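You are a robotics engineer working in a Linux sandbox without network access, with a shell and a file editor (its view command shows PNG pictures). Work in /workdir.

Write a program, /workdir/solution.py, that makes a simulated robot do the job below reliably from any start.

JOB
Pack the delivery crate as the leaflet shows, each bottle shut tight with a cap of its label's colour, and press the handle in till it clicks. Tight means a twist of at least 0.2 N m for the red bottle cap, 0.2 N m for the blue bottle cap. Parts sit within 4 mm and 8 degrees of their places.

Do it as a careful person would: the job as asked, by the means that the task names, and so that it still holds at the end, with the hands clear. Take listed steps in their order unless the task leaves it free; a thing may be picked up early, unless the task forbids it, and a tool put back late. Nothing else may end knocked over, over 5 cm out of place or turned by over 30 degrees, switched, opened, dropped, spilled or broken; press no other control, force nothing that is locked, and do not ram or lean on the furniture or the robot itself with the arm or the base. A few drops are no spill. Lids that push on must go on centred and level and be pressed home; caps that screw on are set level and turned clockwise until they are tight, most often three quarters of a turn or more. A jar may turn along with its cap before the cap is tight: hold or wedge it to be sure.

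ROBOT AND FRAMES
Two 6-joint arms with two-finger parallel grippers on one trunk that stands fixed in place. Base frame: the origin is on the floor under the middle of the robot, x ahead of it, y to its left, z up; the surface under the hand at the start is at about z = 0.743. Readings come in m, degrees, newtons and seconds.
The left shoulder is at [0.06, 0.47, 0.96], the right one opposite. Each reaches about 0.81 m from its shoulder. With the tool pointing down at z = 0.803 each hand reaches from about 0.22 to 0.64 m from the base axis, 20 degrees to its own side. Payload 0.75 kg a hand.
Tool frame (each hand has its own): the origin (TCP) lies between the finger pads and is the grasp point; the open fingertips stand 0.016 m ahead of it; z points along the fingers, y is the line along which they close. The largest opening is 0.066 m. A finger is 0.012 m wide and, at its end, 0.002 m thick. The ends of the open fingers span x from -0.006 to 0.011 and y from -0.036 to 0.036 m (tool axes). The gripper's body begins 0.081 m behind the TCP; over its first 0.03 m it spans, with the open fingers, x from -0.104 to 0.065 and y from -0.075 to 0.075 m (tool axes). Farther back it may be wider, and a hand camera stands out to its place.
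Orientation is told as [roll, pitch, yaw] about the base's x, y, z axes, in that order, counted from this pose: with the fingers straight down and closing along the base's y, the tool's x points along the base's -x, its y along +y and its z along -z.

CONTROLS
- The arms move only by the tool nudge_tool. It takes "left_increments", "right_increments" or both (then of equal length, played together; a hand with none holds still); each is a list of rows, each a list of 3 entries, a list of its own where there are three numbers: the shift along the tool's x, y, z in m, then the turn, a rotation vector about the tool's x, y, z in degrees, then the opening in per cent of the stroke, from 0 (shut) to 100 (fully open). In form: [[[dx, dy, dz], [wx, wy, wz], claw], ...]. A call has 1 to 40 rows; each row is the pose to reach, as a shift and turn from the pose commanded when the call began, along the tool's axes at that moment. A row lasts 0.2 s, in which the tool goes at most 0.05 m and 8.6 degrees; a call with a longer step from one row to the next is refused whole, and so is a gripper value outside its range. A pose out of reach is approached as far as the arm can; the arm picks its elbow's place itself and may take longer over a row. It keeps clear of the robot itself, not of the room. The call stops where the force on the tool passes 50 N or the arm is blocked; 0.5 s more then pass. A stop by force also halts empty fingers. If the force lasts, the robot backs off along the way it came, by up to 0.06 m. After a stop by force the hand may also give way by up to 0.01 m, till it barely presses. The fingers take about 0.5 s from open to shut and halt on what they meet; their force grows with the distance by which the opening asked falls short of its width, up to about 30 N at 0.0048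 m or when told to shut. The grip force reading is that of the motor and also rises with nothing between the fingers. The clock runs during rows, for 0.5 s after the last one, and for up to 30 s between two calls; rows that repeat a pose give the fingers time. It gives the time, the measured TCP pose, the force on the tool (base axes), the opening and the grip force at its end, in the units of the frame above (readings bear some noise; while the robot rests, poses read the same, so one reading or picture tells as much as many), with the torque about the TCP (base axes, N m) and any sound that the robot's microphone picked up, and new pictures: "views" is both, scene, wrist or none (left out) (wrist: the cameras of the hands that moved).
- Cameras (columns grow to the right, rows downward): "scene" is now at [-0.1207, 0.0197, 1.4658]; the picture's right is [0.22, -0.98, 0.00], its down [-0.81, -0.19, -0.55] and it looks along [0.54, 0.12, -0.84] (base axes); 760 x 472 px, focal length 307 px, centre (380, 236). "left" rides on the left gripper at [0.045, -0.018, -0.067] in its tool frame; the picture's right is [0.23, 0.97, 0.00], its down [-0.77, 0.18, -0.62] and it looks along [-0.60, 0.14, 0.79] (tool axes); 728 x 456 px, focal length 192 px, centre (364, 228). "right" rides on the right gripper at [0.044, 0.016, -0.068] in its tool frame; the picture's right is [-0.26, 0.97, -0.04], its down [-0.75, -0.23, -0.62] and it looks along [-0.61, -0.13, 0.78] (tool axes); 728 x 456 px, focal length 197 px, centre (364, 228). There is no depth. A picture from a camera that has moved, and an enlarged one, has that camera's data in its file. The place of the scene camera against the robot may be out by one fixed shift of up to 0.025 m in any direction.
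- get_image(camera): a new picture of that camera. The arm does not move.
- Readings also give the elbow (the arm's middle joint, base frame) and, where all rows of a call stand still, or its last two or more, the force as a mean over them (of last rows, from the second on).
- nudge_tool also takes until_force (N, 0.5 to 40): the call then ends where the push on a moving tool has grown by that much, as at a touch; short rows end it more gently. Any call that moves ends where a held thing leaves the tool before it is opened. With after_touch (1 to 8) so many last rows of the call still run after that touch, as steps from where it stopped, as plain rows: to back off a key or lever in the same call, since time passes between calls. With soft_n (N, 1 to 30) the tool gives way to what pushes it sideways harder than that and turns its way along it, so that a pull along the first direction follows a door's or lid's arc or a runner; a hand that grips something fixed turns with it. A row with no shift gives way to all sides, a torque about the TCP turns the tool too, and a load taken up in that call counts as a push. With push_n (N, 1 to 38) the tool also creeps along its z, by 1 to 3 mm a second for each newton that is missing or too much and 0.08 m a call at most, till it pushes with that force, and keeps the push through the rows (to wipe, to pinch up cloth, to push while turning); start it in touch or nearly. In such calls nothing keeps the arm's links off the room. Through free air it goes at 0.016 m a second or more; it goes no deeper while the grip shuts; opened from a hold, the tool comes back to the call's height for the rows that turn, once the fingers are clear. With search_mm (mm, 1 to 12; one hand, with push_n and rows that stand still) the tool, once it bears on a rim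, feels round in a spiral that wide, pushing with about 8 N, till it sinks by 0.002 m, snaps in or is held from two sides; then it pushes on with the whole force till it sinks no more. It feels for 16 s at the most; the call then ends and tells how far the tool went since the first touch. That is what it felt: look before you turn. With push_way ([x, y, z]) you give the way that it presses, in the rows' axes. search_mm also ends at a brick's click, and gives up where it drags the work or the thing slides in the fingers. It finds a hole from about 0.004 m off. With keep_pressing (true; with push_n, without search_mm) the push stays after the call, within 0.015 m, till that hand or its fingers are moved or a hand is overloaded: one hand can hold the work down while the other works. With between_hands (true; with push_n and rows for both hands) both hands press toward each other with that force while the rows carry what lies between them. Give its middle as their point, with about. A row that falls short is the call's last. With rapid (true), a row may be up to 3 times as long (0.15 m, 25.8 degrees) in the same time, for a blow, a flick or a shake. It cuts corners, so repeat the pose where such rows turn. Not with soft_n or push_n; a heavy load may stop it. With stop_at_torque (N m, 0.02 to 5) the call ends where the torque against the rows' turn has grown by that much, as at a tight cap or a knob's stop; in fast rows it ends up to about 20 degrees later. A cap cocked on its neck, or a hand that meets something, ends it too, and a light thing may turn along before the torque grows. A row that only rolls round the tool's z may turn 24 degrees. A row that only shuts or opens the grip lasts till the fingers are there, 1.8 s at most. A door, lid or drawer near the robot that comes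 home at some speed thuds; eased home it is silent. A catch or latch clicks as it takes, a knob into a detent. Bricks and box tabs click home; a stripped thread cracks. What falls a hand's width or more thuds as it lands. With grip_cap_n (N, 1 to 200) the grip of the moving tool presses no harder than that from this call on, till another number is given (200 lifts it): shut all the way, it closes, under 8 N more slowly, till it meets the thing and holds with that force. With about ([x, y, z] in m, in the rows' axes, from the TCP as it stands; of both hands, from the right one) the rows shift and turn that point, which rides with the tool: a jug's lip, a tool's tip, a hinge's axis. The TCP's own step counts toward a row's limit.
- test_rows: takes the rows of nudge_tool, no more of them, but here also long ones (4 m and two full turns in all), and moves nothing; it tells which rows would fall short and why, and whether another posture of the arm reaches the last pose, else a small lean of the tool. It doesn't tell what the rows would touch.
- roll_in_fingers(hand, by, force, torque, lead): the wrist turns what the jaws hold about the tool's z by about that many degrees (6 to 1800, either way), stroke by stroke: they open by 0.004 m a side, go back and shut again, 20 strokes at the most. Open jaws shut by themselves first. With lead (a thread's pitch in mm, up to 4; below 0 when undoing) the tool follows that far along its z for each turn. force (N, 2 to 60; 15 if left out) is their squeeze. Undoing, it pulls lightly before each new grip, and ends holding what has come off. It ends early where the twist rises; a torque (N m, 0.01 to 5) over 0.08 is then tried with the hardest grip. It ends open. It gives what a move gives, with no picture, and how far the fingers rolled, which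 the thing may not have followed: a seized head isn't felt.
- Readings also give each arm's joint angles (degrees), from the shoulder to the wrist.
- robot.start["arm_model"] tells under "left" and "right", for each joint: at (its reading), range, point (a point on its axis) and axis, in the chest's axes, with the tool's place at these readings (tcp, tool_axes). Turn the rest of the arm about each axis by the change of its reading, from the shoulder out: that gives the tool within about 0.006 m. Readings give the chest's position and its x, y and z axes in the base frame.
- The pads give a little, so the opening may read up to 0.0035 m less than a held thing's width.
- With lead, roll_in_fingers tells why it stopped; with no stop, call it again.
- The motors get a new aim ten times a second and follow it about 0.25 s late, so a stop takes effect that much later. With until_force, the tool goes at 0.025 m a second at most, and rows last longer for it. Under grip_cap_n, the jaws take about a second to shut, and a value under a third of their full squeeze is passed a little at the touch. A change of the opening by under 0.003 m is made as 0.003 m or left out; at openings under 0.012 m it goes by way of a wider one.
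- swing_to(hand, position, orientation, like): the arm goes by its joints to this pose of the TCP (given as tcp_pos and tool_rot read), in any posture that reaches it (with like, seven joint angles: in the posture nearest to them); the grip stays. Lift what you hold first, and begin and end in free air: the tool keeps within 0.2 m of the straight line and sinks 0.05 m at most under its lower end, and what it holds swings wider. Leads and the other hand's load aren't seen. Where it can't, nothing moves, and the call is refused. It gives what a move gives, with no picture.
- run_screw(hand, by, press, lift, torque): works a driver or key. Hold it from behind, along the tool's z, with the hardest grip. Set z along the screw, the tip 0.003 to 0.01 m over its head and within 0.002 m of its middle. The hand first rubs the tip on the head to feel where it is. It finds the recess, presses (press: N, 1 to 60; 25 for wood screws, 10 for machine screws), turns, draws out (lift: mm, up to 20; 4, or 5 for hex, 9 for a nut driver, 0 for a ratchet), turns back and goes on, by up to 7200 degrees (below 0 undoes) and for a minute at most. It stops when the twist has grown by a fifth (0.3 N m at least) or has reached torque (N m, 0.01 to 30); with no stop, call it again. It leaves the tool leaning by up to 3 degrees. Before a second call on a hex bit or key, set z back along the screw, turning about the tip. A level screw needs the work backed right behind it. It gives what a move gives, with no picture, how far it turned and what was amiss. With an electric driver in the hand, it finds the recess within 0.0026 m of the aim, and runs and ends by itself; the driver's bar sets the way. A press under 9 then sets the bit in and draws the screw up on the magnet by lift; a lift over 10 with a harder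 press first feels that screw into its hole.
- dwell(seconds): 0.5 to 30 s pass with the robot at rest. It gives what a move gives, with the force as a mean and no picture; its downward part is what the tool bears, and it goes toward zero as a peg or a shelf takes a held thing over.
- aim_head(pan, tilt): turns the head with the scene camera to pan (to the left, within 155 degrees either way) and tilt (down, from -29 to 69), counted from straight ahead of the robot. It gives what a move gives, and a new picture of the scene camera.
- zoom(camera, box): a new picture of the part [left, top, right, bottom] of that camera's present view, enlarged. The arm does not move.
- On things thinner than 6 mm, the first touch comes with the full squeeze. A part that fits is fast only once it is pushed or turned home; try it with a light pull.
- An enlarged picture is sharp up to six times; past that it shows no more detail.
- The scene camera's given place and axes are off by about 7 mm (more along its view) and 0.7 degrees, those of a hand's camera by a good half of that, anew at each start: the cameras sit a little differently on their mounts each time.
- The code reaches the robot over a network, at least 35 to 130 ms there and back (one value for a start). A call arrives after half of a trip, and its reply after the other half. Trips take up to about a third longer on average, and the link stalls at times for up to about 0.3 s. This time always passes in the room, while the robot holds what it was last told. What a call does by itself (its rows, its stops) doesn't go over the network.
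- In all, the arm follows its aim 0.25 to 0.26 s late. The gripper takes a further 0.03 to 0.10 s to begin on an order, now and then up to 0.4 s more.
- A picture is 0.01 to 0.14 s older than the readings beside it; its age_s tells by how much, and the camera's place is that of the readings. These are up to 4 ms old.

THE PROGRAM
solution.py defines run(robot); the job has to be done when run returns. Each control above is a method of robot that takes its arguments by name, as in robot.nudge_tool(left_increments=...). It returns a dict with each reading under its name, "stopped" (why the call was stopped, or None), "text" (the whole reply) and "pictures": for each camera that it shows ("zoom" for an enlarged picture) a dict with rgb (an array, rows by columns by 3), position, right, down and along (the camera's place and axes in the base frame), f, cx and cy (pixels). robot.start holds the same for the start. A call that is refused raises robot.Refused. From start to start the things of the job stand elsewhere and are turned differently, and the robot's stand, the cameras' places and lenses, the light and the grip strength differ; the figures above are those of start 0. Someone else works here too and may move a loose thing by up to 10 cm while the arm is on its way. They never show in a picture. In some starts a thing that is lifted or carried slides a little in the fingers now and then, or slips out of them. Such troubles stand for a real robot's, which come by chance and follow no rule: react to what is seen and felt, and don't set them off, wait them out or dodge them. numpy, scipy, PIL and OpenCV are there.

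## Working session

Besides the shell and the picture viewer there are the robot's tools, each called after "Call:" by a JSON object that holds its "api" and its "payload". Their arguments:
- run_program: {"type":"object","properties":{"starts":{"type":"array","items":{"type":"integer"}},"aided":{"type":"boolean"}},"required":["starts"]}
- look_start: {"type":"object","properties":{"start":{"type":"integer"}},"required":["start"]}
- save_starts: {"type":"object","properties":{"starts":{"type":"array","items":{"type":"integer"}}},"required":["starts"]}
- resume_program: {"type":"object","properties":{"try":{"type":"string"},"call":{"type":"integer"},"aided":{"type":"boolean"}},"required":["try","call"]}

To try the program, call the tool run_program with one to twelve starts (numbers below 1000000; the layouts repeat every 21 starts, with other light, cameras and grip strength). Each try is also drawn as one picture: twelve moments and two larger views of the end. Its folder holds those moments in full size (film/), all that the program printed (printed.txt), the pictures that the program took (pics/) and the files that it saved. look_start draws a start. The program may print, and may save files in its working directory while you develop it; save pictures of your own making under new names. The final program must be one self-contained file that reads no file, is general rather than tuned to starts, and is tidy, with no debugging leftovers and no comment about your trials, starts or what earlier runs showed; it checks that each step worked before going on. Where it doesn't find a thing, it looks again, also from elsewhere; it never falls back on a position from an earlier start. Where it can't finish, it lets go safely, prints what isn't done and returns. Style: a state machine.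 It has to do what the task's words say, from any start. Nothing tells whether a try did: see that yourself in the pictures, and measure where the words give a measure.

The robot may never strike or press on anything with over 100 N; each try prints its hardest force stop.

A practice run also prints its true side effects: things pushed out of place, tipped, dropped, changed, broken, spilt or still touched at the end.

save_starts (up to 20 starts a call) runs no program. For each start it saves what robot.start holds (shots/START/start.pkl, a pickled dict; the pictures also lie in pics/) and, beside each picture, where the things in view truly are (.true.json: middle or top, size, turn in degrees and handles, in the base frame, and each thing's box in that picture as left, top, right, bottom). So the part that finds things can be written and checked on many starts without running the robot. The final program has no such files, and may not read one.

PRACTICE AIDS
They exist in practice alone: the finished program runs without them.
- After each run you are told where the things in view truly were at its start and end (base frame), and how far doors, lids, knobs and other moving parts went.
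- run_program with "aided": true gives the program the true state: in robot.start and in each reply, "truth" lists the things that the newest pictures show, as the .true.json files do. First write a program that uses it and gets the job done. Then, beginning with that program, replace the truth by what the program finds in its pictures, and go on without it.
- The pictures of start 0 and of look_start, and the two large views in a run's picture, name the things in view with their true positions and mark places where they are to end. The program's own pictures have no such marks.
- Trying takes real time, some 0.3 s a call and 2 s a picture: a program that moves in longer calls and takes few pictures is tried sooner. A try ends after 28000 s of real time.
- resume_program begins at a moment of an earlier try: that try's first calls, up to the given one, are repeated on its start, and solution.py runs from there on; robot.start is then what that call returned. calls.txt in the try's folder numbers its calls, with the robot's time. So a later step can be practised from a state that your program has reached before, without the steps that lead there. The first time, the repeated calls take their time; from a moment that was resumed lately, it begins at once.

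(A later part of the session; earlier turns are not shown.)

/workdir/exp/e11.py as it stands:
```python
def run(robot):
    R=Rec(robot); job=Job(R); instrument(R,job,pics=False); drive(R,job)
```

```bash
cd /workdir && cat tools/dmc.py tools/dmc2.py; cat src/arms.py
```

```text
# drop Monte Carlo: dmc.py first last [kinds] ; failing cases go to tmp/dmc/
import sys; _a=sys.argv; sys.argv=['x']
exec(open('/workdir/tools/mc.py').read().split("if __name__")[0])
os.makedirs('/workdir/tmp/dmc',exist_ok=True)
def fork(job): n='/tmp/fork%d.pkl'%os.getpid(); save_state((job,''),n); return load_state(n)[0]
def drop(job,route,rnd):
    w,t=job.place,job.carry.thing; s=t.shape
    rests=[ON_FACE,ON_FACE.T] if s in (*DIVIDERS,HANDLE) else [UPRIGHT,rot(X*math.pi)] if s in CAP.values() else [ON_FACE,ON_FACE,ON_SIDE,UPRIGHT]
    for _ in range(300):
        T0=route[rnd.integers(len(route))]; p=apply(T0,s.middle*t.scale); h=p[2]-w.table.T[2,3]; p=p+rnd.normal(size=3)*(.015+.2*h)
        R=rot(Z*(yaw_of(T0)+rnd.normal()*(.5 if s in (*DIVIDERS,HANDLE) else 9)))@rests[rnd.integers(len(rests))]
        t.put(pose(p-R@s.middle*t.scale,R),w.table); t.put(w.laid_down(t),w.table)
        if s in DIVIDERS and (abs(apply(inverse(w.crate.pose),t.middle)[:2])<(.075,.06)).all(): t.T=shifted(t.T,Z*(RIM+.3)*job.mm)
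        if w.inside_edge(t.middle)>0 and min(t.gap(o) for o in w.things if o is not t)>-.0005 and not any(t.overlaps(o) for o in w.things if o is not t) and w.above_ground(t.skin).min()>-.002: return True
def chain(j,t):
    out=''
    while t.parent is j.place.table:
        try:
            if j.plan().__name__!='approach': break
            c=j.carry; out+=' |%s[%.0f]%s'%(short(c.thing),c.cost,dry_carry(j))
        except Setback as e: return out+' |FAIL %s'%t.middle[:2].round(2)
    return out
if _a[0]=='dmc.py':
  for k in range(int(_a[1]),int(_a[2])):
    job=sample(k,1); rnd=np.random.default_rng(k); n=0
    while job.plan().__name__=='approach':
        j=fork(job); ROUTES.clear(); dry_carry(job); n+=1; t=j.carry.thing
        if (len(_a)<4 or short(t) in _a[3:]) and ROUTES and drop(j,sum(ROUTES,[]),rnd):
            for a in j.rig.arms: a.note_pose(forward(a.shoulder,a.home)[0])
            save_state((j,''),f'/workdir/tmp/dmc/{k}_{n}_{short(t)}.pkl'); t0=time.time(); m=t.middle; lean=lean_of(t.pose)/DEG
            e=[min(j.place.inside_edge(apply(T,t.shape.middle)) for T in r)/MM for r in ROUTES]
            print(f'{k}_{n}_{short(t)}','edge%.0f'%min(e),(m/MM).round().astype(int),'lean %.0f'%lean,chain(j,t),'%.0fs'%(time.time()-t0),flush=True)
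# rerun saved drop cases: dmc2.py names...
import sys; _n=sys.argv[1:]
exec(open('/workdir/tools/dmc.py').read())
for name in _n:
    j,_=load_state(f'/workdir/tmp/dmc/{name}.pkl'); t=j.carry.thing; t0=time.time(); print(name,(t.middle/MM).round().astype(int),'l%.0f'%(lean_of(t.pose)/DEG),chain(j,t).replace('table','T')[:230],'%.0fs'%(time.time()-t0),flush=True)


# ---------------------------------------------------------------- the robot

STROKE = 0.066
PAD, TIP = np.array([[2.7, 0, 9], [2.7, 0, 16]]) * MM
JOINT_GIVE = np.array([0, 0.24, 0.272, 0.72, 0.72, 0]) * DEG
JOINT_FRICTION = np.array([0.23, 0.19, 0.27, 0.09, 0.14, 0.2]) * DEG
LOAD_FRICTION = np.array([0, 0.117, 0.112, 0, 0, 0]) * DEG
EASY_TORQUE, SHOULDER_TORQUE = 7.4, 8.2


class Setback(Exception):
    """A step did not go as planned."""


def line_between(A, B, stride, turn=5 * DEG):
    """Poses from A (left out) to B, no more than stride and turn apart."""
    step = step_to(A, B)
    count = math.ceil(max(norm(step[:3]) / stride, norm(step[3:]) / turn, 1))
    return [nudged(A, step * k / count) for k in range(1, count + 1)]


class Arm:
    """One arm: where its hand truly is, and moves that make up for the joints' give and friction."""

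    def __init__(self, rig, side, start):
        self.rig, self.side = rig, side
        self.shoulder = np.add(start["chest position"], start["arm_model"][side]["point"][1])
        self.linkage, self.trim = Linkage(self.shoulder), np.eye(4)
        self.load = self.load_width = self.commanded = None
        self.opening, self.press = STROKE, 0.0
        self.mount = self.told_mount = inverse(self.pose_in(start)) @ camera_pose(start["pictures"][side])
        inward = -np.sign(self.shoulder[1])
        self.home = joints_for(self.shoulder, pose(self.shoulder + (0.28, 0.08 * inward, 0.13), tool_axes(60 * DEG * inward, 42 * DEG)))
        self.read(start)

    def pose_in(self, reply):
        return tool_pose(reply[self.side + "_tcp_pos"], reply[self.side + "_tool_rot"])

    def read(self, reply):
        self.width, self.posture = reply[self.side + "_grip_width"], reply[self.side + "_joint angles"]
        self.force, self.moment = (np.array(reply[self.side + name]) for name in ("_ft_force", "_moment"))
        self.note_pose(self.pose_in(reply))

    def note_pose(self, reading):
        """New frames for the hand and its camera; earlier pictures keep the old ones."""
        self.q = joints_for(self.shoulder, reading)
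        self.hand = Frame(self.tool(self.q))
        self.eye = Frame(self.mount, self.hand)
        if self.load:
            self.load.parent = self.hand

    @property
    def twist(self):
        """The torque against a clockwise turn about the upright, as the wrist's last joint feels it."""
        along = forward(self.shoulder, self.q)[0][:3, 2]
        return self.moment @ along / along[2]

    @property
    def at_home(self):
        return np.abs(self.q - self.home).max() < 3 * DEG

    def tool(self, q):
        return self.linkage.tool(q) @ self.trim

    def joints(self, T):
        return self.linkage.joints(T @ inverse(self.trim))

    def reaches(self, T):
        return norm((self.tool(self.joints(T).clip(*JOINT_STOPS)) - T)[:3, 3]) < 2 * MM

    def gripper(self, hand, width):
        return ([Body(FINGERS[s], pose(Y * s * width / 2), hand) for s in (-1, 1)]
                + [Body(PALM, np.eye(4), hand), Body(LENS_HOUSING, self.mount, hand)])

    def limbs(self, q):
        _, axes, points = forward(self.linkage.base, q + self.linkage.errors[:6])
        ways = unit(points[2:4] - points[1:3])
        return [Body(LIMB, pose(joint, np.c_[np.cross(axes[1], way), axes[1], way])) for joint, way in zip(points[1:3], ways)]

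    def parts(self):
        return self.gripper(self.hand, self.width) + self.limbs(self.q)

    def torques(self, q, press=0.0):
        """What the joints bear at q, while the hand presses down with so many newtons."""
        T, axes, points = forward(self.shoulder, q)
        carried = (self.load.shape.mass * self.load.scale ** 3 if self.load else 0) - press / 9.81
        masses = ((1, 0.50, 0.3 * points[1] + 0.7 * points[2]), (2, 0.46, 0.38 * points[2] + 0.62 * points[3]),
                  (5, 0.47, points[3] + 0.095 * T[:3, 2]), (5, carried, apply(T, PAD)))
        return sum(9.81 * mass * (np.cross(Z, place - points) * axes).sum(1) * (np.arange(6) <= last)
                   for last, mass, place in masses)

    def aim(self, q, ways=0, press=0.0):
        """The pose to command so that joints which move those ways come to rest at q."""
        torque = self.torques(q, press)
        friction = JOINT_FRICTION + LOAD_FRICTION * np.abs(torque)
        return forward(self.shoulder, (q - JOINT_GIVE * torque + friction * ways).clip(*JOINT_STOPS))[0]

    def paced(self, path):
        """The path with more rows where the shoulder lifts near its limit, as it stalls there in haste."""
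        for a, b in zip([self.q] + path, path):
            stride = max(0.5, 1.5 * (SHOULDER_TORQUE - self.torques(a)[1])) * DEG
            yield from np.linspace(a, b, 1 + max(1, math.ceil((a[1] - b[1]) / stride)))[1:]

    def relax(self):
        """Command the pose where the arm is, so that it presses on nothing and its command is known."""
        aim = self.aim(self.q)
        self.rig.call("swing_to", hand=self.side, position=aim[:3, 3].tolist(), orientation=tool_angles(aim).tolist(),
                      like=list(self.posture))
        self.commanded, self.press = aim, 0.0

    def break_off(self, reason):
        """End a move that did not run as it was sent; what is commanded now is unknown."""
        self.commanded = None
        raise Setback(f"the {self.side} arm was stopped: {reason}")

    def send(self, aims):
        """Command these poses, a row each."""
        if self.commanded is None:
            self.relax()
        aims = [T for A, B in zip([self.commanded] + aims, aims) for T in line_between(A, B, 0.048, 8.3 * DEG)]
        for part in np.array_split(np.array(aims), math.ceil(len(aims) / 28)):
            steps = [step_to(np.eye(4), inverse(self.commanded) @ T) for T in part]
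            claw = float(np.clip(100 * self.opening / STROKE, 0, 100))
            rows = [[step[:3].round(6).tolist(), (step[3:] / DEG).round(4).tolist(), claw] for step in steps]
            reply = self.rig.call("nudge_tool", **{self.side + "_increments": rows})
            if reply["stopped"] or "out of reach" in reply["text"]:
                self.break_off(reply["stopped"] or "a row was out of reach")
            self.commanded = part[-1]

    def follow(self, path, press=0.0):
        """Go through these joint angles, a row each, while the downward push changes to press."""
        aims, ways, turning, path = [], np.zeros(6), self.q, list(self.paced(path))
        for k, q in enumerate(path, 1):
            moved = (np.abs(q - turning) > 0.06 * DEG) | ((q - turning) * ways > 0)
            ways, turning = np.where(moved, np.sign(q - turning), ways), np.where(moved, q, turning)
            aims.append(self.aim(q, ways, self.press + (press - self.press) * k / len(path)))
        self.press = press
        self.send(aims)
        if norm((self.hand.T - self.tool(path[-1]))[:3, 3]) > 0.03:
            self.break_off("the hand is far from where it was sent")

    def glide(self, *poses, speed=0.1, press=0.0):
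        """Move the hand along straight lines through these poses."""
        line = [T for A, B in zip((self.hand.T,) + poses, poses) for T in line_between(A, B, 0.2 * speed)]
        self.follow([self.joints(T) for T in line], press)

    def hover_at(self, T, speed):
        """Glide to a pose in free air. Where the hand comes to rest well beside it, later moves make up for that."""
        self.glide(T, speed=speed)
        miss = (self.hand.T - T)[:3, 3] * (1, 1, 0)
        self.commanded = shifted(self.commanded, unit(miss) * np.clip(norm(miss) - 1.2 * MM, 0, 2 * MM))

    def sweep(self, start, end, stride=0.035):
        """Joint angles from start (left out) to end, about a stride of the hand apart."""
        steps = [jacobian(self.shoulder, start + (end - start) * t) @ (end - start) for t in (0, 0.5, 1)]
        count = math.ceil(max(max(norm(step[:3]), 0.33 * norm(step[3:])) for step in steps) / stride + 1e-6)
        return [start + (end - start) * k / count for k in range(1, count + 1)]

    def swing(self, start, end, stride=0.035):
        """Like sweep, but the wrist rises plumb and the hand turns about the upright; None where the joints cannot."""
        A, B = self.tool(start), self.tool(end)
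        wrists = [apply(T, -HAND * Z) - self.shoulder for T in (A, B)]
        first, last = (np.array([math.hypot(x, y), math.atan2(y, x), z]) for x, y, z in wrists)
        _, _, z, w = Rotation.from_matrix(B[:3, :3] @ A[:3, :3].T).as_quat()
        rough = (end - start) @ (1, 0, 0, 0, 0, -1)
        turn = rough + wrap(2 * math.atan2(z, w) - rough)
        tip = rotvec(rot(-Z * turn) @ B[:3, :3] @ A[:3, :3].T)
        poses = []
        for share in np.linspace(0, 1, len(self.sweep(start, end, stride)) + 1):
            radius, heading, height = first + (last - first) * share
            R = rot(Z * turn * share) @ rot(tip * share) @ A[:3, :3]
            poses.append(pose(self.shoulder + rot(Z * heading) @ (radius, 0, height) + R[:, 2] * HAND, R))
        path = self.joints(np.array(poses))
        within = np.all((path > JOINT_LOW - 4 * DEG) & (path < JOINT_HIGH + 4 * DEG))
        return list(path[1:]) if within and np.abs(np.diff(path, axis=0)).max() < 12 * stride else None

    def set_jaws(self, opening):
        self.opening = opening
        if self.commanded is None:
            self.relax()
        self.send([self.commanded] * 2)
        return self.width

    def lean(self, force):
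        self.press = force
        self.send([self.aim(self.q, 0, force)] * 2)


class Rig:
    """The robot: its two arms and three cameras."""

    def __init__(self, robot):
        self.robot = robot
        self.left, self.right = self.arms = [Arm(self, side, robot.start) for side in ("left", "right")]
        self.platform = Body(PLATFORM, np.eye(4))
        self.lenses = dict(robot.start["pictures"])
        self.head = Frame(camera_pose(self.lenses["scene"]))
        self.gains = dict.fromkeys(self.lenses, np.ones(3))
        self.settled, self.clicked = True, False

    def call(self, control, **arguments):
        try:
            reply = getattr(self.robot, control)(**arguments)
        except self.robot.Refused as refusal:
            raise Setback(f"{control} was refused: {refusal}") from refusal
        self.settled = control not in ("nudge_tool", "swing_to", "aim_head")
        self.clicked |= any(sound in str(reply.get("heard")) for sound in ("snap", "click"))
        if "left_tcp_pos" in reply:
            for arm in self.arms:
                arm.read(reply)
        return reply

    def other(self, arm):
        return self.right if arm is self.left else self.left

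    def parts(self):
        return self.left.parts() + self.right.parts() + [self.platform]

    def aim_head(self, pan, tilt):
        self.lenses["scene"] = self.call("aim_head", pan=pan, tilt=tilt)["pictures"]["scene"]
        self.head = Frame(camera_pose(self.lenses["scene"]))

    def eye(self, arm):
        return arm.eye if arm else self.head

    def shoot(self, arm=None, box=None):
        """A new picture from an arm's camera, else the scene camera's; of a part of its view, if a box is given."""
        camera = arm.side if arm else "scene"
        if not self.settled:
            self.call("dwell", seconds=0.5)
        if box is None:
            data = self.call("get_image", camera=camera)["pictures"][camera]
        else:
            data = self.call("zoom", camera=camera, box=[int(v) for v in box])["pictures"]["zoom"]
        if arm:
            arm.note_pose(camera_pose(data) @ inverse(arm.told_mount))
        return Picture(data, self.eye(arm), self.gains[camera], self.parts())

    def balance(self, arm, table):
        camera = arm.side if arm else "scene"
        self.gains[camera] = self.gains[camera] * self.shoot(arm).colour_cast(table)

    def box_around(self, points, arm=None, most=6.0):
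        """The part of a camera's view that holds these points."""
        lens = self.lenses[arm.side if arm else "scene"]
        size, local = np.array(lens["rgb"].shape[1::-1]), apply(inverse(self.eye(arm).pose), points)
        pixels = np.clip(size / 2 + lens["f"] * local[:, :2] / np.maximum(local[:, 2:], 1e-3), 0, size)
        half = size / 2 * np.clip((np.ptp(pixels, axis=0) / size).max(), 1 / most, 1)
        middle = np.clip((pixels.min(0) + pixels.max(0)) / 2, half, size - half)
        return np.r_[middle - half, middle + half]
```

```bash
cd /workdir && cat src/workplace.py | sed -n 1,432p
```

```text
# ---------------------------------------------------------------- the workplace

WORK_SPACE = np.array(list(itertools.product((0.19, 0.75), (-0.40, 0.55), (0.73, 0.88))))
# Where the left hand looks around (the right one mirrors it): x, y, z, heading and tilt.
LOOKOUTS = ((0.30, 0.42, 1.02, -35, 0), (0.44, 0.38, 1.00, -105, 0), (0.45, 0.14, 1.00, -140, 0),
            (0.40, 0.04, 1.02, -40, 35), (0.29, 0.06, 1.00, 55, 0), (0.24, 0.24, 1.00, -10, 12))
GROUND_GRID = np.stack(np.meshgrid(np.arange(0, 96), np.arange(-75, 76), indexing="ij"), axis=-1) * 0.01
UPRIGHT, ON_FACE, ON_SIDE = np.eye(3), rot(X * math.pi / 2), rot(Y * math.pi / 2)
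LANDMARKS = {HANDLE: 1, ICE_PACK: 2, BOTTLE[BLUE]: 2, BOTTLE[RED]: 2, CAP[RED]: 2, CAP[BLUE]: 2}
SMALL_THINGS = ICE_PACK, *BOTTLE.values(), *CAP.values()
KIT = {CRATE: 1, **LANDMARKS, LONG_DIVIDER: 1, SHORT_DIVIDER: 2, STAND: 1}
LYING_TOLL = 6
HAND_SPREAD = loose(1.2 * MM, 0.25 * DEG)


class Workplace:
    """What stands where on the table, as the cameras tell it."""

    def __init__(self, rig):
        self.rig, self.table, self.crate, self.things = rig, Frame(pose(Z * 0.74)), None, []
        self.edge, self.top, self.ground, self.last_seen = None, None, None, {}
        self.random = np.random.default_rng(0)

    def overview(self):
        """The scene camera's picture of the whole work space, and its four quarters enlarged."""
        box = self.rig.box_around(WORK_SPACE)
        size = (box[2:] - box[:2]) * 0.54
        corners = itertools.product(*zip(box[:2], box[2:] - size))
        return self.rig.shoot(box=box), [self.rig.shoot(box=np.r_[corner, corner + size]) for corner in corners]

    def tour(self, arm):
        """Take the hand from lookout to lookout, with a picture from each."""
        side = np.sign(arm.shoulder[1])
        for x, y, z, heading, tilt in LOOKOUTS:
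            T = pose((x, y * side, z), tool_axes(heading * side * DEG, tilt * DEG))
            arm.follow(arm.sweep(arm.q, joints_for(arm.shoulder, T)))
            yield self.rig.shoot(arm), arm.q
        arm.follow(arm.sweep(arm.q, arm.home))

    def survey(self):
        """Find everything, and learn how the cameras and arms truly stand."""
        rig = self.rig
        rig.aim_head(5, 50)
        for arm in [None] + rig.arms:
            rig.balance(arm, self.table.T[2, 3])
        overview, tiles = self.overview()
        self.learn(overview, tiles, {arm: list(self.tour(arm)) for arm in rig.arms})

    def learn(self, overview, tiles, tours):
        self.find_crate(overview, tiles)
        for shape in LANDMARKS:
            self.find(shape, overview, tiles, least=0.6)
        views = self.calibrate(tiles, tours)
        self.things = [t for t in self.things if t is self.crate or support(t, sharpest(views, t.middle), self.things)[0] > 0.4]
        for view in [overview] + views:
            for shape in KIT:
                self.find(shape, view, tiles + views)
        for thing in self.things[1:]:
            share = support(thing, sharpest(tiles + views, thing.middle), self.things)[0]
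            if share < 0.75 or thing.shape in DIVIDERS:
                self.things.remove(thing)
                for view in [overview] + sharpest(views, thing.middle, 2) * (share < 0.75):
                    self.find(thing.shape, view, tiles + views, share)
                self.things += [thing] * (thing.shape in self.missing())
        for thing in self.things:
            self.proves_upended(thing, sharpest(tiles + views, thing.middle, 6))
        self.find_edge([overview] + views)
        self.map_ground([overview] + views)
        return views

    def find_crate(self, view, pictures):
        crates = [crate for _, crate in hunt(CRATE, UPRIGHT, 1.0, self.table, view, pictures, [])[:3]]
        for crate in crates:
            fit(pictures, [crate], [Unknown(crate, sliding(0.01, 6 * DEG)), UnknownScale([crate], 0.05)], [], (8, 6, 4, 3, 2, 1))
        crates = [crate for crate in crates if support(crate, pictures, [])[0] > 0.5]
        if not crates:
            raise Setback("the crate is not in sight")
        self.crate = max(crates, key=lambda crate: support(crate, pictures, [])[0])
        self.things = [self.crate]

    def all_of(self, shape):
        return [thing for thing in self.things if thing.shape is shape]

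    def missing(self):
        return [shape for shape, count in KIT.items() for _ in range(count - len(self.all_of(shape)))]

    def find(self, shape, view, pictures, least=0.45):
        """Add the missing things of a shape that the view leads to."""
        while shape in self.missing():
            found = hunt(shape, ON_FACE if shape is HANDLE else UPRIGHT, self.crate.scale, self.table, view, pictures, self.things)
            found = [(share, body) for share, body in found if share > least and self.has_room(body)]
            if not found:
                return
            self.things.append(max(found, key=lambda item: item[0])[1])

    def glance(self):
        """A picture from each camera, where it is."""
        return [self.rig.shoot(box=self.rig.box_around(WORK_SPACE))] + [self.steadied(self.rig.shoot(arm)) for arm in self.rig.arms]

    def take_stock(self, views):
        """Check that the things on the table stand where they stood, and strike off those that are gone."""
        for thing in [thing for thing in self.things if thing.parent is self.table]:
            share, length = support(thing, views, self.things)
            if length > 20 and share < 0.55:
                closer = [self.close_up(None, thing)] + sharpest([view for view in views if view.eye.parent], thing.middle, 3)
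                if thing is self.crate:
                    self.track_crate(closer)
                elif self.refit(thing, sliding(4 * MM, 5 * DEG), closer) < 0.4 and support(thing, closer, self.things)[1] > 30:
                    self.lose(thing)

    def lose(self, thing):
        self.last_seen[thing.shape] = thing.middle
        self.things.remove(thing)

    def track_crate(self, pictures):
        """Follow the crate if it has been pushed or turned."""
        for spread in (sliding(5 * MM, 4 * DEG), sliding(0.02, 8 * DEG)):
            share, length = support(self.crate, pictures, self.things)
            if length > 100 and share < 0.5:
                self.refit(self.crate, spread, pictures)

    def search(self, effort):
        """Seek the missing things: at first from where the cameras are, with more effort from the lookouts and less strictly."""
        overview, tiles = self.overview()
        tours = [self.tour(arm) if effort % 2 else [(self.rig.shoot(arm), arm.q)] for arm in self.rig.arms]
        views = [self.steadied(view) for tour in tours for view, _ in tour]
        self.take_stock(tiles + views)
        missing = self.missing()
        for shape in missing:
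            self.rummage(shape, tiles + views, 0.4 + 0.23 * 0.6 ** effort)
        if effort % 2 and self.missing() != missing:
            self.map_ground([overview] + views)

    def leads(self, shape, clues):
        """Some spots where a shape's colour shows unaccounted for, those near where it was last seen first."""
        heights = self.table.T[2, 3] + np.array([4, 12, 25, 40, 60, 80, 100, 120, 145]) * MM
        grid = np.array([(x, y, z) for x, y in GROUND_GRID[ndimage.binary_closing(self.top, iterations=6)] for z in heights])
        votes = np.array([clue.at(grid, shape.colour) for clue in clues])
        promise = votes.sum(0) / (np.count_nonzero(votes, axis=0) + 2) * np.where(self.above_ground(grid) > 0, 1, 0.3)
        if shape in self.last_seen:
            promise *= 0.25 + 0.75 * np.exp(-((grid - self.last_seen[shape]) ** 2).sum(1) / 0.2 ** 2)
        while promise.max() > 0.08:
            near = np.linalg.norm(grid - grid[promise.argmax()], axis=1) < 0.015 + min(0.04, shape.radius)
            yield np.average(grid[near], 0, np.maximum(promise[near], 0) ** 3)
            promise[near] = 0

    def rummage(self, shape, pictures, least):
        """Add a thing that may have fallen any way."""
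        def tried(T, flat):
            body = Body(shape, inverse(self.table.T) @ T, self.table, self.crate.scale)
            return self.settle(body, witnesses[-5:], flat), body

        clues, found = {picture: Clues(picture, shape, self.things) for picture in pictures}, [(least, None)]
        for spot in itertools.islice(self.leads(shape, clues.values()), 5):
            witnesses, trials = sharpest(pictures, spot, 7), []
            for rest in (UPRIGHT, ON_FACE, ON_SIDE, None, None) * (len(witnesses) > 1):
                T = tumble(shape, self.crate.scale, rest, self.table.T[2, 3], spot, [clues[p] for p in witnesses], self.things, self.random)
                trials += [tried(T @ upright(0, 0, 0, turn), rest is not None) for turn in (0, math.pi / 4)[:1 + (shape.symmetry == 4)]]
            for k in range(8 * bool(trials)):
                trials.sort(key=lambda trial: -trial[0])
                if 0.35 < trials[0][0] < 0.68:
                    body, step = trials[k % 2][1], self.random.normal(size=6) * loose(7 * MM, 8 * DEG)
                    trials.append(tried(nudged(pose(body.middle), step) @ shifted(body.pose, -body.middle), False))
            found = sorted(found + trials, key=lambda trial: -trial[0])
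            if found[0][0] > max(least, 0.62):
                break
        self.things += filter(None, found[0][1:])

    def settle(self, body, pictures, flat=True):
        """Fit a body that was just found, whichever end up suits the pictures better. Gives how likely it is to lie so."""
        spread, trials = sliding(4 * MM, 6 * DEG, 2 * MM) if flat else loose(4 * MM, 6 * DEG), []
        for _ in range(2):
            seek(body, spread * loose(1.7, 1), pictures, [body], self.things, 600, body.middle)
            fit(pictures, [body], [Unknown(body, spread, body.middle)], self.things, (4, 3, 2, 1), 200)
            share, length = support(body, pictures, self.things)
            trials.append((share * length / (length + 15), right_way_up(body, pictures, self.things), body.T))
            body.turn_over()
        share, _, body.T = max(trials, key=lambda trial: trial[abs(trials[0][0] - trials[1][0]) < 0.1])
        height, core = body.skin[:, 2].min() - self.table.T[2, 3], body.point(body.shape.core)
        gap = min(min(body.gap(thing), 3 * thing.distance(core).min()) for thing in self.things)
        afloat, buried = min(gap, height if flat else gap) > 5 * MM, self.above_ground(body.middle[None])[0] < 0
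        return share - 0.05 * (not flat) - 0.15 * (afloat or buried) + 20 * min(0, height + 3 * MM, gap + 4 * MM)

    def proves_upended(self, thing, pictures):
        """Weigh which way up a thing is, if its outline is much the same both ways. Tells whether it had to be turned over."""
        if thing.shape in (HANDLE, ICE_PACK, *DIVIDERS, *CAP.values()):
            thing.assurance += right_way_up(thing, pictures, self.things)
        upended = thing.assurance < -0.6
        if upended:
            thing.turn_over()
        return upended

    def steadied(self, view):
        """A hand's view, with the hand fitted to the things that it shows."""
        things = [thing for thing in self.things if thing.rides_on(self.table)]
        fit([view], things, [Unknown(view.eye.parent, HAND_SPREAD)], self.things, (4, 2, 1), 100)
        return view

    def has_room(self, body):
        return not any(body.overlaps(thing) for thing in self.things if {thing.shape, body.shape} - set(DIVIDERS) != {STAND})

    def locate_camera(self, arm, views):
        """Find the hand camera's place from the fingers, which alone stay sharp in a blend of its views."""
        blend = {**self.rig.lenses[arm.side], "rgb": np.mean([view.rgb / view.level for view in views], axis=0) * 130}
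        picture, fingers = Picture(blend, arm.eye, 1, []), arm.parts()[:2]
        seek(arm.eye, loose(3 * MM, 0), [picture], fingers, fingers)
        fit([picture], fingers, [Unknown(arm.eye, loose(4 * MM, 0.2 * DEG))], fingers, (4, 2, 1, 1))
        arm.mount = arm.eye.T
        for view in views:
            view.eye.T = arm.mount

    def agreement(self, picture):
        outlines = [Outline(thing, picture, self.things, 150) for thing in self.things]
        return sum(o.agreement() * o.length for o in outlines) / (sum(o.length for o in outlines) + 20)

    def align(self, view):
        """Move a view's hand till the things lie where the view shows them; tells whether they do."""
        hand, start = view.eye.parent, view.eye.parent.T
        for shift, count in ((0.012, 1200), (0.02, 4000)):
            hand.T = start
            seek(hand, loose(shift, 3 * DEG), [view], self.things, self.things, count, apply(start, -HAND * Z))
            fit([view], self.things, [Unknown(hand, loose(0.015, 3 * DEG))], self.things, (6, 4, 2, 1), 150)
            if self.agreement(view) > 0.5:
                return True
        return False

    def calibrate(self, tiles, tours):
        """Fit the arms' errors, the scene camera, the table and the things to all views at once."""
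        rig, views, linkages, offsets = self.rig, [], [], []
        for arm, tour in tours.items():
            self.locate_camera(arm, [view for view, _ in tour])
            tour = [(view, q) for view, q in tour if self.align(view)]
            if len(tour) < 3:
                raise Setback(f"the {arm.side} hand's views do not match the scene")
            views += [view for view, _ in tour]
            linkages.append(UnknownLinkage(arm.linkage, [(view.eye.parent, q) for view, q in tour]))
            offsets += [apply(arm.tool(q), -HAND * Z) - apply(view.eye.parent.T, -HAND * Z) for view, q in tour]
        for frame in [rig.head, self.table] + [view.eye.parent for view in views]:
            frame.T = shifted(frame.T, np.median(offsets, axis=0))
        for linkage in linkages:
            linkage.follow_hands()
        wobbles = [Unknown(view.eye, loose(0.4 * MM, 0.1 * DEG)) for view in views]
        for reaches in ((8, 6, 4), (3, 2, 1, 1)):
            unknowns = [Unknown(rig.head, loose(0.015, 1 * DEG)), Unknown(self.table, np.r_[0.01 * Z, 0, 0, 0]),
                        UnknownScale(self.things, 0.02)] + [Unknown(thing, sliding(5 * MM, 3 * DEG)) for thing in self.things]
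            fit(tiles + views, self.things, unknowns + linkages + wobbles, self.things, reaches, 120)
        for arm in rig.arms:
            arm.hand.T = arm.tool(arm.q)
        return views

    def open_to(self, view, places, height=0.0):
        """Which of these places, so high over the table, a view looks down on unhindered; and their pixels."""
        points = np.c_[places, np.full(len(places), self.table.T[2, 3] + height)]
        eye, (pixels, depth) = view.eye.pose[:3, 3], view.project(points)
        rows = np.flatnonzero(view.contains(pixels) & (depth > 0.05) & (unit(points - eye)[:, 2] < -0.3))
        rows = rows[cast(eye, points[rows] - eye, self.things + view.robot_parts)[1] < 0]
        return rows, pixels[rows]

    def find_edge(self, views):
        """Find the table's near edge: the line before all things at which the most views step from its green to another shade."""
        places = np.array(list(itertools.product(np.arange(0.05, 0.5, 0.004), np.arange(-0.5, 0.5, 0.02))))
        votes, feet = np.zeros(len(places)), np.vstack([thing.skin[:, :2] for thing in self.things])
        for view in views:
            rows, pixels = self.open_to(view, places)
            near, far = (view.project(view.on_level(pixels, self.table.T[2, 3]) + X * side * 5 * MM)[0] for side in (-1, 1))
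            step = np.abs(np.log((view.sample(near) + 5) / (view.sample(far) + 5))).max(1)
            votes[rows] += (view.outside_of(GREEN, far) < 0) * np.minimum(step, 0.3)
        lines = []
        for inward in (rot(Z * angle * DEG)[:2, 0] for angle in np.arange(-40, 40, 0.5)):
            offsets = (feet @ inward).min() - np.arange(-0.02, 0.2, 0.002)
            scores = np.exp(-((places @ inward - offsets[:, None]) / (5 * MM)) ** 2) @ votes
            lines.append((scores.max(), *inward, offsets[scores.argmax()]))
        self.edge = np.array(max(lines)[1:])

    def inside_edge(self, points):
        """How far these lie beyond the table's near edge."""
        return points[..., :2] @ self.edge[:2] - self.edge[2]

    def map_ground(self, views):
        """Note how high the strange things reach: those that hide the table and are no part of the kit."""
        def sights(places, height):
            green, strange = np.zeros((2, len(places)), int)
            for view in views:
                rows, pixels = self.open_to(view, places, height)
                off_green = view.outside_of(GREEN, pixels)
                green[rows] += off_green < -1
                strange[rows] += off_green > 1
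            return green, strange

        places = GROUND_GRID.reshape(-1, 2)
        green, strange = sights(places, 0)
        beyond_edge = self.inside_edge(places) > 0
        self.top = ndimage.binary_fill_holes(ndimage.binary_opening(((green > 0) & beyond_edge).reshape(GROUND_GRID.shape[:2])))
        covered = np.flatnonzero((strange > 4 * green) & (beyond_edge | (np.abs(places[:, 1]) > 0.58)))
        heights = np.zeros(len(places))
        for height in np.arange(0.015, 0.3, 0.015):
            heights[covered] = height
            green, strange = sights(places[covered], height)
            covered = covered[strange > 6 * green]
        self.ground = ndimage.grey_opening(heights.reshape(self.top.shape), 3)

    def cells(self, points):
        return np.round((points[..., :2] - GROUND_GRID[0, 0]) / 0.01).astype(np.int32).clip(0, np.array(self.ground.shape, np.int32) - 1)

    def above_ground(self, points):
        return points[:, 2] - self.table.T[2, 3] - self.ground[tuple(self.cells(points).T)]

    def free_spots(self, thing, point, around, count=150):
        """Frames for a thing on the table, lying as now or upright, with a point of it around there; and their tolls."""
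        taken = np.uint8(~self.top | (self.ground > 0) | (GROUND_GRID[..., 0] < 0.2))
        for other in self.things:
            if other is not thing:
                cv2.fillConvexPoly(taken, cv2.convexHull(self.cells(other.skin)[:, ::-1].copy()), 1)
        room, random = ndimage.distance_transform_edt(1 - taken) * 0.01, np.random.default_rng(0)
        rests, spots, tolls = [self.laid_down(thing)], [], []
        rests += [pose(Z * self.table.T[2, 3])] * (thing.shape in SMALL_THINGS and lean_of(rests[0]) > 1)
        for k, rest in enumerate(rests, 1):
            rest = shifted(rest, -apply(rest, point * thing.scale) * (1, 1, 0))
            for x, y, yaw in random.normal((*around, 0), (0.09, 0.1, 9), (8000, 3)):
                T = upright(x, y, 0, yaw) @ rest
                gap = room[tuple(self.cells(apply(T, thing.shape.skin[::3] * thing.scale)).T)].min()
                if gap > 0.015 and len(spots) < k * count:
                    spots.append(Frame(inverse(self.table.T) @ T, self.table))
                    tolls.append(3 * math.exp(-gap / 0.025) + LYING_TOLL * (k < len(rests)))
        return spots, np.array(tolls)

    def strays(self):
        """The loose things that lie in or over the crate."""
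        def is_over(thing):
            return (np.abs(apply(inverse(self.crate.pose), thing.skin)[:, :2]) < np.array([78, 61]) * MM * thing.scale).all(1).any()

        return [thing for thing in self.things if thing.parent is self.table and thing.shape not in (CRATE, STAND) and is_over(thing)]

    def crate_shifts(self):
        """The free frames near the crate's own in which it stays within easy reach."""
        def remoteness(body):
            return min(norm((body.middle - arm.shoulder)[:2]) for arm in self.rig.arms)

        shifts = [rot(Z * heading * DEG) @ X * distance * MM for heading in range(0, 360, 15) for distance in range(10, 41, 10)]
        spots = [Body(CRATE, shifted(self.crate.T, shift), self.table, self.crate.scale) for shift in shifts]
        return [spot for spot in spots if remoteness(spot) < max(0.57, remoteness(self.crate)) and self.above_ground(spot.skin).min() > -MM
                and min(spot.gap(thing) for thing in self.obstacles() if not thing.rides_on(self.crate)) > 8 * MM]

    def laid_down(self, thing):
        """The nearest pose in which a thing rests flat on the table."""
        T = thing.pose
        k = np.abs(T[2, :3]).argmax()
        up = T[:3, k] * np.sign(T[2, k])
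        R = rot(unit(np.cross(up, Z)) * math.acos(min(1.0, up[2]))) @ T[:3, :3]
        x, y, _ = thing.middle - R @ thing.shape.middle * thing.scale
        return pose((x, y, self.table.T[2, 3] - (thing.shape.corners @ R[2]).min() * thing.scale), R)

    def clearance(self, movers, obstacles, far=0.02):
        """The least gap between some bodies and the obstacles or the ground."""
        gaps = [self.above_ground(mover.skin).min() for mover in movers]
        middles, radii = np.array([o.middle for o in obstacles]), np.array([o.radius for o in obstacles])
        for mover in movers if min(gaps) > 0 else ():
            near = np.linalg.norm(middles - mover.middle, axis=1) < radii + mover.radius + far
            gaps += [mover.gap(obstacle, far) for obstacle in itertools.compress(obstacles, near)]
        return min(gaps + [far])

    def obstacles(self, *ignored):
        return [thing for thing in self.things if thing not in ignored] + [self.rig.platform]

    def close_up(self, watcher, *things):
        points = np.vstack([thing.point(thing.shape.corners) + 0.02 * way for thing in things for way in (X, -X, Y, -Y)])
        return self.rig.shoot(watcher, self.rig.box_around(points, watcher))

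    def look(self, arm, *things):
        """Pictures from the two other cameras, enlarged on these things, and from the hand's own."""
        return [self.close_up(watcher, *things) for watcher in (None, self.rig.other(arm))] + [self.rig.shoot(arm)]

    def freedom(self, thing, spread):
        """A spread in base axes and its pivot; that of a held thing is given in its hand's axes, about the pads."""
        for arm in self.rig.arms:
            if thing is arm.load:
                return np.kron(np.eye(2), arm.hand.T[:3, :3]) * spread, apply(arm.hand.T, PAD)
        return np.diag(spread), thing.middle

    def refit(self, thing, spread, pictures):
        """Fit a thing to the pictures, seeking it farther around if need be. Gives how well they bear it out."""
        def rated(handicap):
            share, length = support(thing, pictures, self.things)
            return share - handicap * (1 + 60 / (length + 1)), share, thing.T

        def fitted(start, handicap):
            for reaches in ((4, 2, 1, 1), (1.5, 1, 1)):
                thing.T = start
                fit(pictures, [thing], [Unknown(thing, *self.freedom(thing, spread))], self.things, reaches, 250)
                yield rated(handicap)

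        trials = [rated(0.01), *fitted(thing.T, 0)]
        for doubtful, width in ((0.75, 2.5), (0.5, 5)):
            if max(share for _, share, _ in trials) < doubtful:
                thing.T = trials[0][2]
                wide, pivot = self.freedom(thing, width * spread)
                seek(thing, wide, pictures, [thing], self.things, round(320 * width), pivot)
                trials += [trial for trial in fitted(thing.T, 0.032 * width) if trial[1] > 0.52]
        _, share, thing.T = max(trials, key=lambda trial: trial[0])
        return share

    def sight(self, arm, thing, spread, *beside):
        """Look at a thing: fit the hands to the things around it, then the thing itself. Gives how well it shows."""
        def borne_out(bodies):
            return sum(math.prod(support(body, pictures, self.things)) for body in bodies)

        def fit_with_hands(bodies, unknowns, reaches, witnesses):
            """A fit that is taken back where it suits the witnesses less, or puts a hand farther off than its joints can err."""
            before, least = [(unknown, unknown.value) for unknown in hands + unknowns], 0.85 * borne_out(witnesses)
            fit(pictures, bodies, hands + unknowns, self.things, reaches, 200)
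            if max(norm(hand.value) for hand in hands) > 5 or borne_out(witnesses) < least:
                for unknown, value in before:
                    unknown.set(value)

        pictures = self.look(arm, thing, *beside)
        if beside:
            self.track_crate(pictures[:2])
        around = [other for other in self.things if other is not thing and other.rides_on(self.table) and other.shape not in DIVIDERS]
        around = sorted(around, key=lambda other: norm(other.middle - thing.middle) - 2 * other.radius)[:6]
        hands = [Unknown(picture.eye.parent, HAND_SPREAD) for picture in pictures if picture.eye.parent]
        places = [Unknown(other, sliding(2 * MM, 1 * DEG) if other in beside else sliding(0.4 * MM, 0.4 * DEG))
                  for other in around if other.parent is self.table]
        fit_with_hands(around, places, (4, 2, 1), around)
        if self.refit(thing, spread, pictures) > 0.45:
            fit_with_hands(around + [thing], places + [Unknown(thing, *self.freedom(thing, 0.5 * spread))], (2, 1.5, 1), [thing])
        arm.trim = inverse(arm.linkage.tool(arm.q)) @ arm.hand.T
        share = support(thing, pictures, self.things)[0]
        if share > 0.5 and not thing.rides_on(self.crate) and self.proves_upended(thing, pictures):
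            raise Setback(f"the {thing.shape.name} is the other way up")
        return share
```

```bash
cd /workdir && cat build.sh; ls src; cat src/e20.py src/e23.py src/e11.py; grep -n "ICE_PACK =\|BOTTLE =\|mass" src/models.py | cut -c1-200
```

```text
#!/bin/bash
# build.sh            -> final solution.py ; build.sh eN -> dev build with exp/rec.py and exp/eN.py
cd /workdir
cat $(for m in $(cat src/ORDER); do echo src/$m.py; done) > solution.py
if [ -n "$1" ]; then cat exp/rec.py tools/common.py >> solution.py; for e in "$@"; do cat exp/$e.py >> solution.py; done; fi
python3 -m py_compile solution.py && wc -l solution.py
ORDER
arms.py
geom.py
job.py
models.py
planner.py
vision.py
workplace.py
41:    def __init__(self, name, solids, symmetry=1, colour=WOOD, mass=0.02):
42:        self.name, self.solids, self.symmetry, self.colour, self.mass = name, solids, symmetry, colour, mass
112:                        Solid(ring(30, 115, 16) + ring(30, 137.7, 16), CLEAR)], symmetry=4, colour=label, mass=0.265)
143:ICE_PACK = Shape("ice pack", [Solid(box(53.6, 25.6, (0, 85.7)) + plate(47.8, 20, 89.3), CYAN),
144:                              Solid(ring(12, 89.3, 12) + ring(12, 96, 12), GREY)], symmetry=2, colour=CYAN, mass=0.11)
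145:BOTTLE = {RED: bottle_shape("red bottle", RED, DARK), BLUE: bottle_shape("blue bottle", BLUE, WOOD)}cat: src/e20.py: No such file or directory
cat: src/e23.py: No such file or directory
cat: src/e11.py: No such file or directory
```

```bash
cd /workdir && cat exp/e20.py exp/e23.py exp/e11.py exp/trace.py; sed -n 1,80p tools/mc.py; ls runs | tail -20
```

```text
CASES=[('050_start4208',358)]
def run(robot):
    def miss(c):
        j,_=load_state('/workdir/runs/%s/s%d.pkl'%c); return sum(abs(a.q-joints_for(a.shoulder,a.pose_in(robot.start))).max() for a in j.rig.arms)
    R,job,name=resume(robot,*min(CASES,key=miss),pics=False,stop=lambda j,n:n=='plan' and sum(s.done for s in j.seats)>done)
    done=sum(s.done for s in job.seats); drive(R,job,name)
# practice of the recoveries: the harness lets go of a load part-way through a carry. layout: [(kind, nth carry of that kind, share of the way)]
DROPS={3:[('LD',1,.55),('IP',1,.6)],14:[('SD',2,.55),('IP',2,.6)],13:[('IP',1,.6),('IP',3,.7)],8:[('SD',2,.7),('IP',1,.6)],6:[('SD',1,.5),('IP',1,.6)],7:[('LD',1,.5),('IP',1,.7)]}
def run(robot):
    R=Rec(robot); job=Job(R)
    c=np.mean([t['centre'][:2] for t in robot.start['truth'] if 'ice' in t['name']],0); s=min(range(21),key=lambda k:norm(c-ICES[k]))
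    plan=list(DROPS.get(s%21,[])); count=collections.Counter(); _t=Job.travel
    def travel(j,arm,q):
        if arm.load:
            k=short(arm.load); count[k]+=1
            for d in plan:
                if d[:2]==(k,count[k]):
                    arm.trim=np.eye(4); P=j.planner.route(arm,q); arm.follow(P[:max(1,round(len(P)*d[2]))]); arm.set_jaws(min(STROKE,arm.width+.03)); R.dwell(seconds=1); raise Setback('practice drop')
        _t(j,arm,q)
    Job.travel=travel
    instrument(R,job,pics=False,stop=lambda j,name:bool(plan) and all(s.done for s in j.steps[2]) or R.n>1500); drive(R,job)
ICES=[[0.55, 0.226], [0.569, -0.239], [0.589, 0.226], [0.502, 0.377], [0.398, 0.161], [0.573, 0.048], [0.409, 0.191], [0.526, 0.224], [0.662, 0.245], [0.647, -0.077], [0.607, -0.176], [0.458, 0.129], [0.543, 0.177], [0.463, 0.004], [0.604, 0.203], [0.581, -0.109], [0.592, 0.085], [0.416, 0.012], [0.689, -0.069], [0.612, -0.058], [0.666, -0.086]]
def run(robot):
    R=Rec(robot); job=Job(R); instrument(R,job,pics=False); drive(R,job)

# ---- dev tracing: writes trace.txt, overlays and state pickles
import re, resource, traceback
def T_(*a): print(re.sub(r'-?\b0\.0\b','0',re.sub(r'\[ ','[',re.sub(r'(?<=\S) +',' ',' '.join(map(str,(_R.n,*a)))))),file=_TR,flush=True)
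def short(b): return ''.join(x[0] for x in b.shape.name.upper().split())
STATES='survey plan search approach grasp bring set_down enter sink release tighten press recover inspect report'.split()
_KEEP={}
def _wrap(cls,name,make):
    o=_KEEP.setdefault((cls,name),cls.__dict__[name]); f=make(o)
    if not isinstance(f,property): f.__name__=name
    setattr(cls,name,f)
class Halt(BaseException): pass
def instrument(R,job,pics=True,out='trace.txt',stop=lambda job,name:False,save=True):
    global _R,_TR; _R=R; _TR=open(out,'w') if out else sys.stdout
    np.set_printoptions(precision=1,floatmode='fixed'); last=[]
    def off(): return rel(job.carry.thing,job.carry.goal.pose) if job.carry else np.ones(6)*999
    def err(w,t):
        B=true_bodies(R.last.get('truth') or [],w.crate.scale); c=[b for b in B if b.shape is CRATE]; m=[b for b in B if b.shape is t.shape and norm(b.middle-t.middle)<.03]
        if not(c and m): return ''
        b=min(m,key=lambda b:norm(b.middle-t.middle)); d=((t.middle-w.crate.middle)-(np.array(b.centre)-c[0].middle))/MM
        return 'ERR %s'%d.round().astype(int) if abs(d).max()>2.2+2*(t.shape in (HANDLE,ICE_PACK)) else 'ok'
    def look(o):
        def f(*a): last[:]=o(*a); return list(last)
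        return f
    def sight(o):
        def f(w,arm,t,sp,*hosts):
            before={b:b.T for b in (t,*hosts)}; r=o(w,arm,t,sp,*hosts); tr=step_to(np.eye(4),arm.trim)[:3]/MM
            T_(' fit %.2f'%r,err(w,t),*['%s%s'%(short(b),d if b is t else d[[0,1,5]]) for b in before if abs(d:=step_to(np.eye(4),inverse(before[b])@b.T)/UN).max()>.9],*['trim',tr]*int(abs(tr).max()>2),('off %s'%off()) if job.carry and job.carry.thing is t and norm(off()[:3])<100 else '')
            if pics: cv2.imwrite('a%d.jpg'%R.n,np.hstack([overlay(p,w.things,w.things)[:456] for p in last]),[cv2.IMWRITE_JPEG_QUALITY,92])
            last.clear(); return r
        return f
    def follow(o):
        def f(a,path,*b,**k):
            r=o(a,path,*b,**k); e=step_to(a.tool(path[-1]),a.hand.T)/UN; near=a.load and norm(off()[:3])<100
            if abs(e).max()>3.5 or near or abs(a.force).max()>12: T_(' move',*(['off',off()] if near else ['err',e]),'F',a.force.round().astype(int),'w %.1f'%(a.width/MM))
            return r
        return f
    def set_jaws(o):
        def f(a,w):
            r=o(a,w)
            if not w: T_(' shut %.1f'%(a.width/MM))
            return r
        return f
    def twist(o):
        def f(a): v=o.fget(a); print('%.0f'%(v*100),end=' ',file=_TR); return v
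        return property(f)
    def call(o):
        def f(s,c,**k):
            r=o(s,c,**k)
            if r.get('heard') or r.get('stopped'): T_(' !!',r.get('heard') or '',r.get('stopped') or '')
            return r
        return f
    def stock(o):
        def f(w,*a):
            b={t:t.middle for t in w.things}; o(w,*a)
            for t in b:
                if t not in w.things: T_(' !! gone',short(t),(b[t]/MM).round())
                elif norm(t.middle-b[t])>3*MM: T_(' !! shifted',short(t),(t.middle-b[t])/MM)
            for t in w.things:
                if t not in b: T_(' !! found',short(t),(t.middle/MM).round(),'lean %.0f'%(lean_of(t.pose)/DEG),err(w,t))
        return f
    def state(o):
        def f(j):
            name=o.__name__; c=j.carry
            if save: save_state((j,name),'s%d.pkl'%R.n) if not os.path.exists('s%d.pkl'%R.n) else 0
            if stop(j,name): raise Halt
            T_(name.upper(),*([c.grip.arm.side,short(c.thing),'cost %.1f open %.0f'%(c.cost,c.grip.opening/MM),'tilt %.0f %.0f'%(180-lean_of(c.thing.pose@c.grip.T)/DEG,180-lean_of(c.goal.pose@c.grip.T)/DEG),j.seat.at if j.depth else 'air' if c.onward else 'table'] if name=='approach' else []))
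            try: return o(j)
            except Setback as e: T_(' !! SETBACK',e); raise
            except Exception as e: T_(' !! ERROR',e); print(traceback.format_exc(),file=_TR); raise
        return f
    def stroke(o):
        def f(p,cap): r=o(p,cap); T_(' stroke',r[0].side,'tilt %.0f'%(180-lean_of(r[1])/DEG),r[2]); return r
        return f
    for cls,name,make in [(Workplace,'look',look),(Workplace,'sight',sight),(Workplace,'take_stock',stock),(Workplace,'search',stock),(Arm,'follow',follow),(Arm,'set_jaws',set_jaws),(Arm,'twist',twist),(Rig,'call',call),(Planner,'stroke',stroke)]+[(Job,n,state) for n in STATES]: _wrap(cls,name,make)
def drive(R,job,state='survey'):
    try: job.run(getattr(job,state))
    except Halt: pass
    except Exception: T_('!! CRASH',traceback.format_exc()); raise
    finally:
        u=resource.getrusage(0); T_('!! end %.0fs cpu %.0fs %.0f MB'%(time.time()-R.t0,u.ru_utime+u.ru_stime,u.ru_maxrss/1024),'undone',sum(not s.done for s in job.seats))
def resume(robot,run,n,**k):
    R=Rec(robot); R.n=n; job,name=load_state(f'/workdir/runs/{run}/s{n}.pkl',R); instrument(R,job,**k); return R,job,name
def tr(R,name,near=None):
    c=[x for x in R.last.get('truth') or [] if name in x['name']]
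    if near is not None and c: c=[min(c,key=lambda x:norm(np.subtract(x['centre'],near)))]
    return [(x['centre'],x['yaw'],x['tilt']) for x in c]
# Monte Carlo dry runs of the planner: mc.py first last jitter_mm ; sample k uses layout k%21
exec(open('/workdir/tools/dev.py').read()); exec(open('/workdir/tools/dry.py').read())
LINK=np.load('/workdir/tmp/linkages.npy').reshape(-1,15)
def sample(k,jit):
    rnd=np.random.default_rng(k); job,_=load_state(f'/workdir/tmp/j{k%21}.pkl'); w=job.place
    for a in w.rig.arms: a.linkage.errors=rnd.normal(size=15)*LINK.std(0)*1.15; a.note_pose(forward(a.shoulder,a.home)[0])
    for t in w.things:
        if t.shape in (STAND,*DIVIDERS): continue
        T=t.T
        for _ in range(30):
            t.T=inverse(w.table.T)@nudged(pose(t.middle),rnd.normal(size=6)*sliding(jit*MM,jit*DEG*(.4 if t.shape in(CRATE,HANDLE) else 2)))@shifted(t.pose,-t.middle)
            far=min(norm((t.middle-a.shoulder)[:2]) for a in w.rig.arms)
            if jit<2 or min(t.gap(o) for o in w.things if o is not t)>.015 and t.skin[:,0].min()>.19 and far<.73 and w.above_ground(t.skin).min()>-.002: break
            t.T=T
    return job
def dry(job,verbose=False):
    out=''
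    while True:
        try:
            if job.plan().__name__!='approach': return out
            c=job.carry; r=dry_carry(job)
            if verbose or 'NOWAY' in r: out+=' | %s[%.0f]%s'%(short(c.thing),c.cost,r)
            if job.depth and job.seat.host:
                a,f,n=job.planner.stroke(c.thing); teleport(job,job.rig.other(a),job.rig.other(a).home); a.opening=a.width=CAP_OPENING
                P=c.thing.point(pinch_point(c.thing))+.025*Z; teleport(job,a,a.joints(pose(P)@f)); a.note_pose(forward(a.shoulder,a.joints(pose(P,rot(-Z*n*DEG*job.place.random.random()))@f))[0])
            if job.depth and job.seat.shape is HANDLE:
                a,T=job.planner.push(c.thing,Z*169.8*job.mm,.01); teleport(job,job.rig.other(a),job.rig.other(a).home); a.opening=a.width=.01
                teleport(job,a,a.joints(shifted(c.thing.pose@T,.02*Z))); teleport(job,a,a.home)
        except Setback as e: return out+' | FAIL %s %s'%(e,[t.middle[:2].round(2) for t in job.loose_things(job.seat.shape)])
if __name__=='__main__':
    t0=time.time(); ks=range(int(sys.argv[1]),int(sys.argv[2]))
    for k in ks:
        out=dry(sample(k,float(sys.argv[3])),len(ks)==1)
        if out: print(k,'L%d'%(k%21),out,flush=True)
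    print('done',len(ks),'%.0fs'%(time.time()-t0))
066_start8400
067_start8416
068_start8416
069_start8416
070_start9450
070_start9451
070_start9453
070_start9455
070_start9456
070_start9459
070_start9461
070_start9466
071_start9452
071_start9454
071_start9458
071_start9462
071_start9464
071_start9465
071_start9469
071_start9470
```

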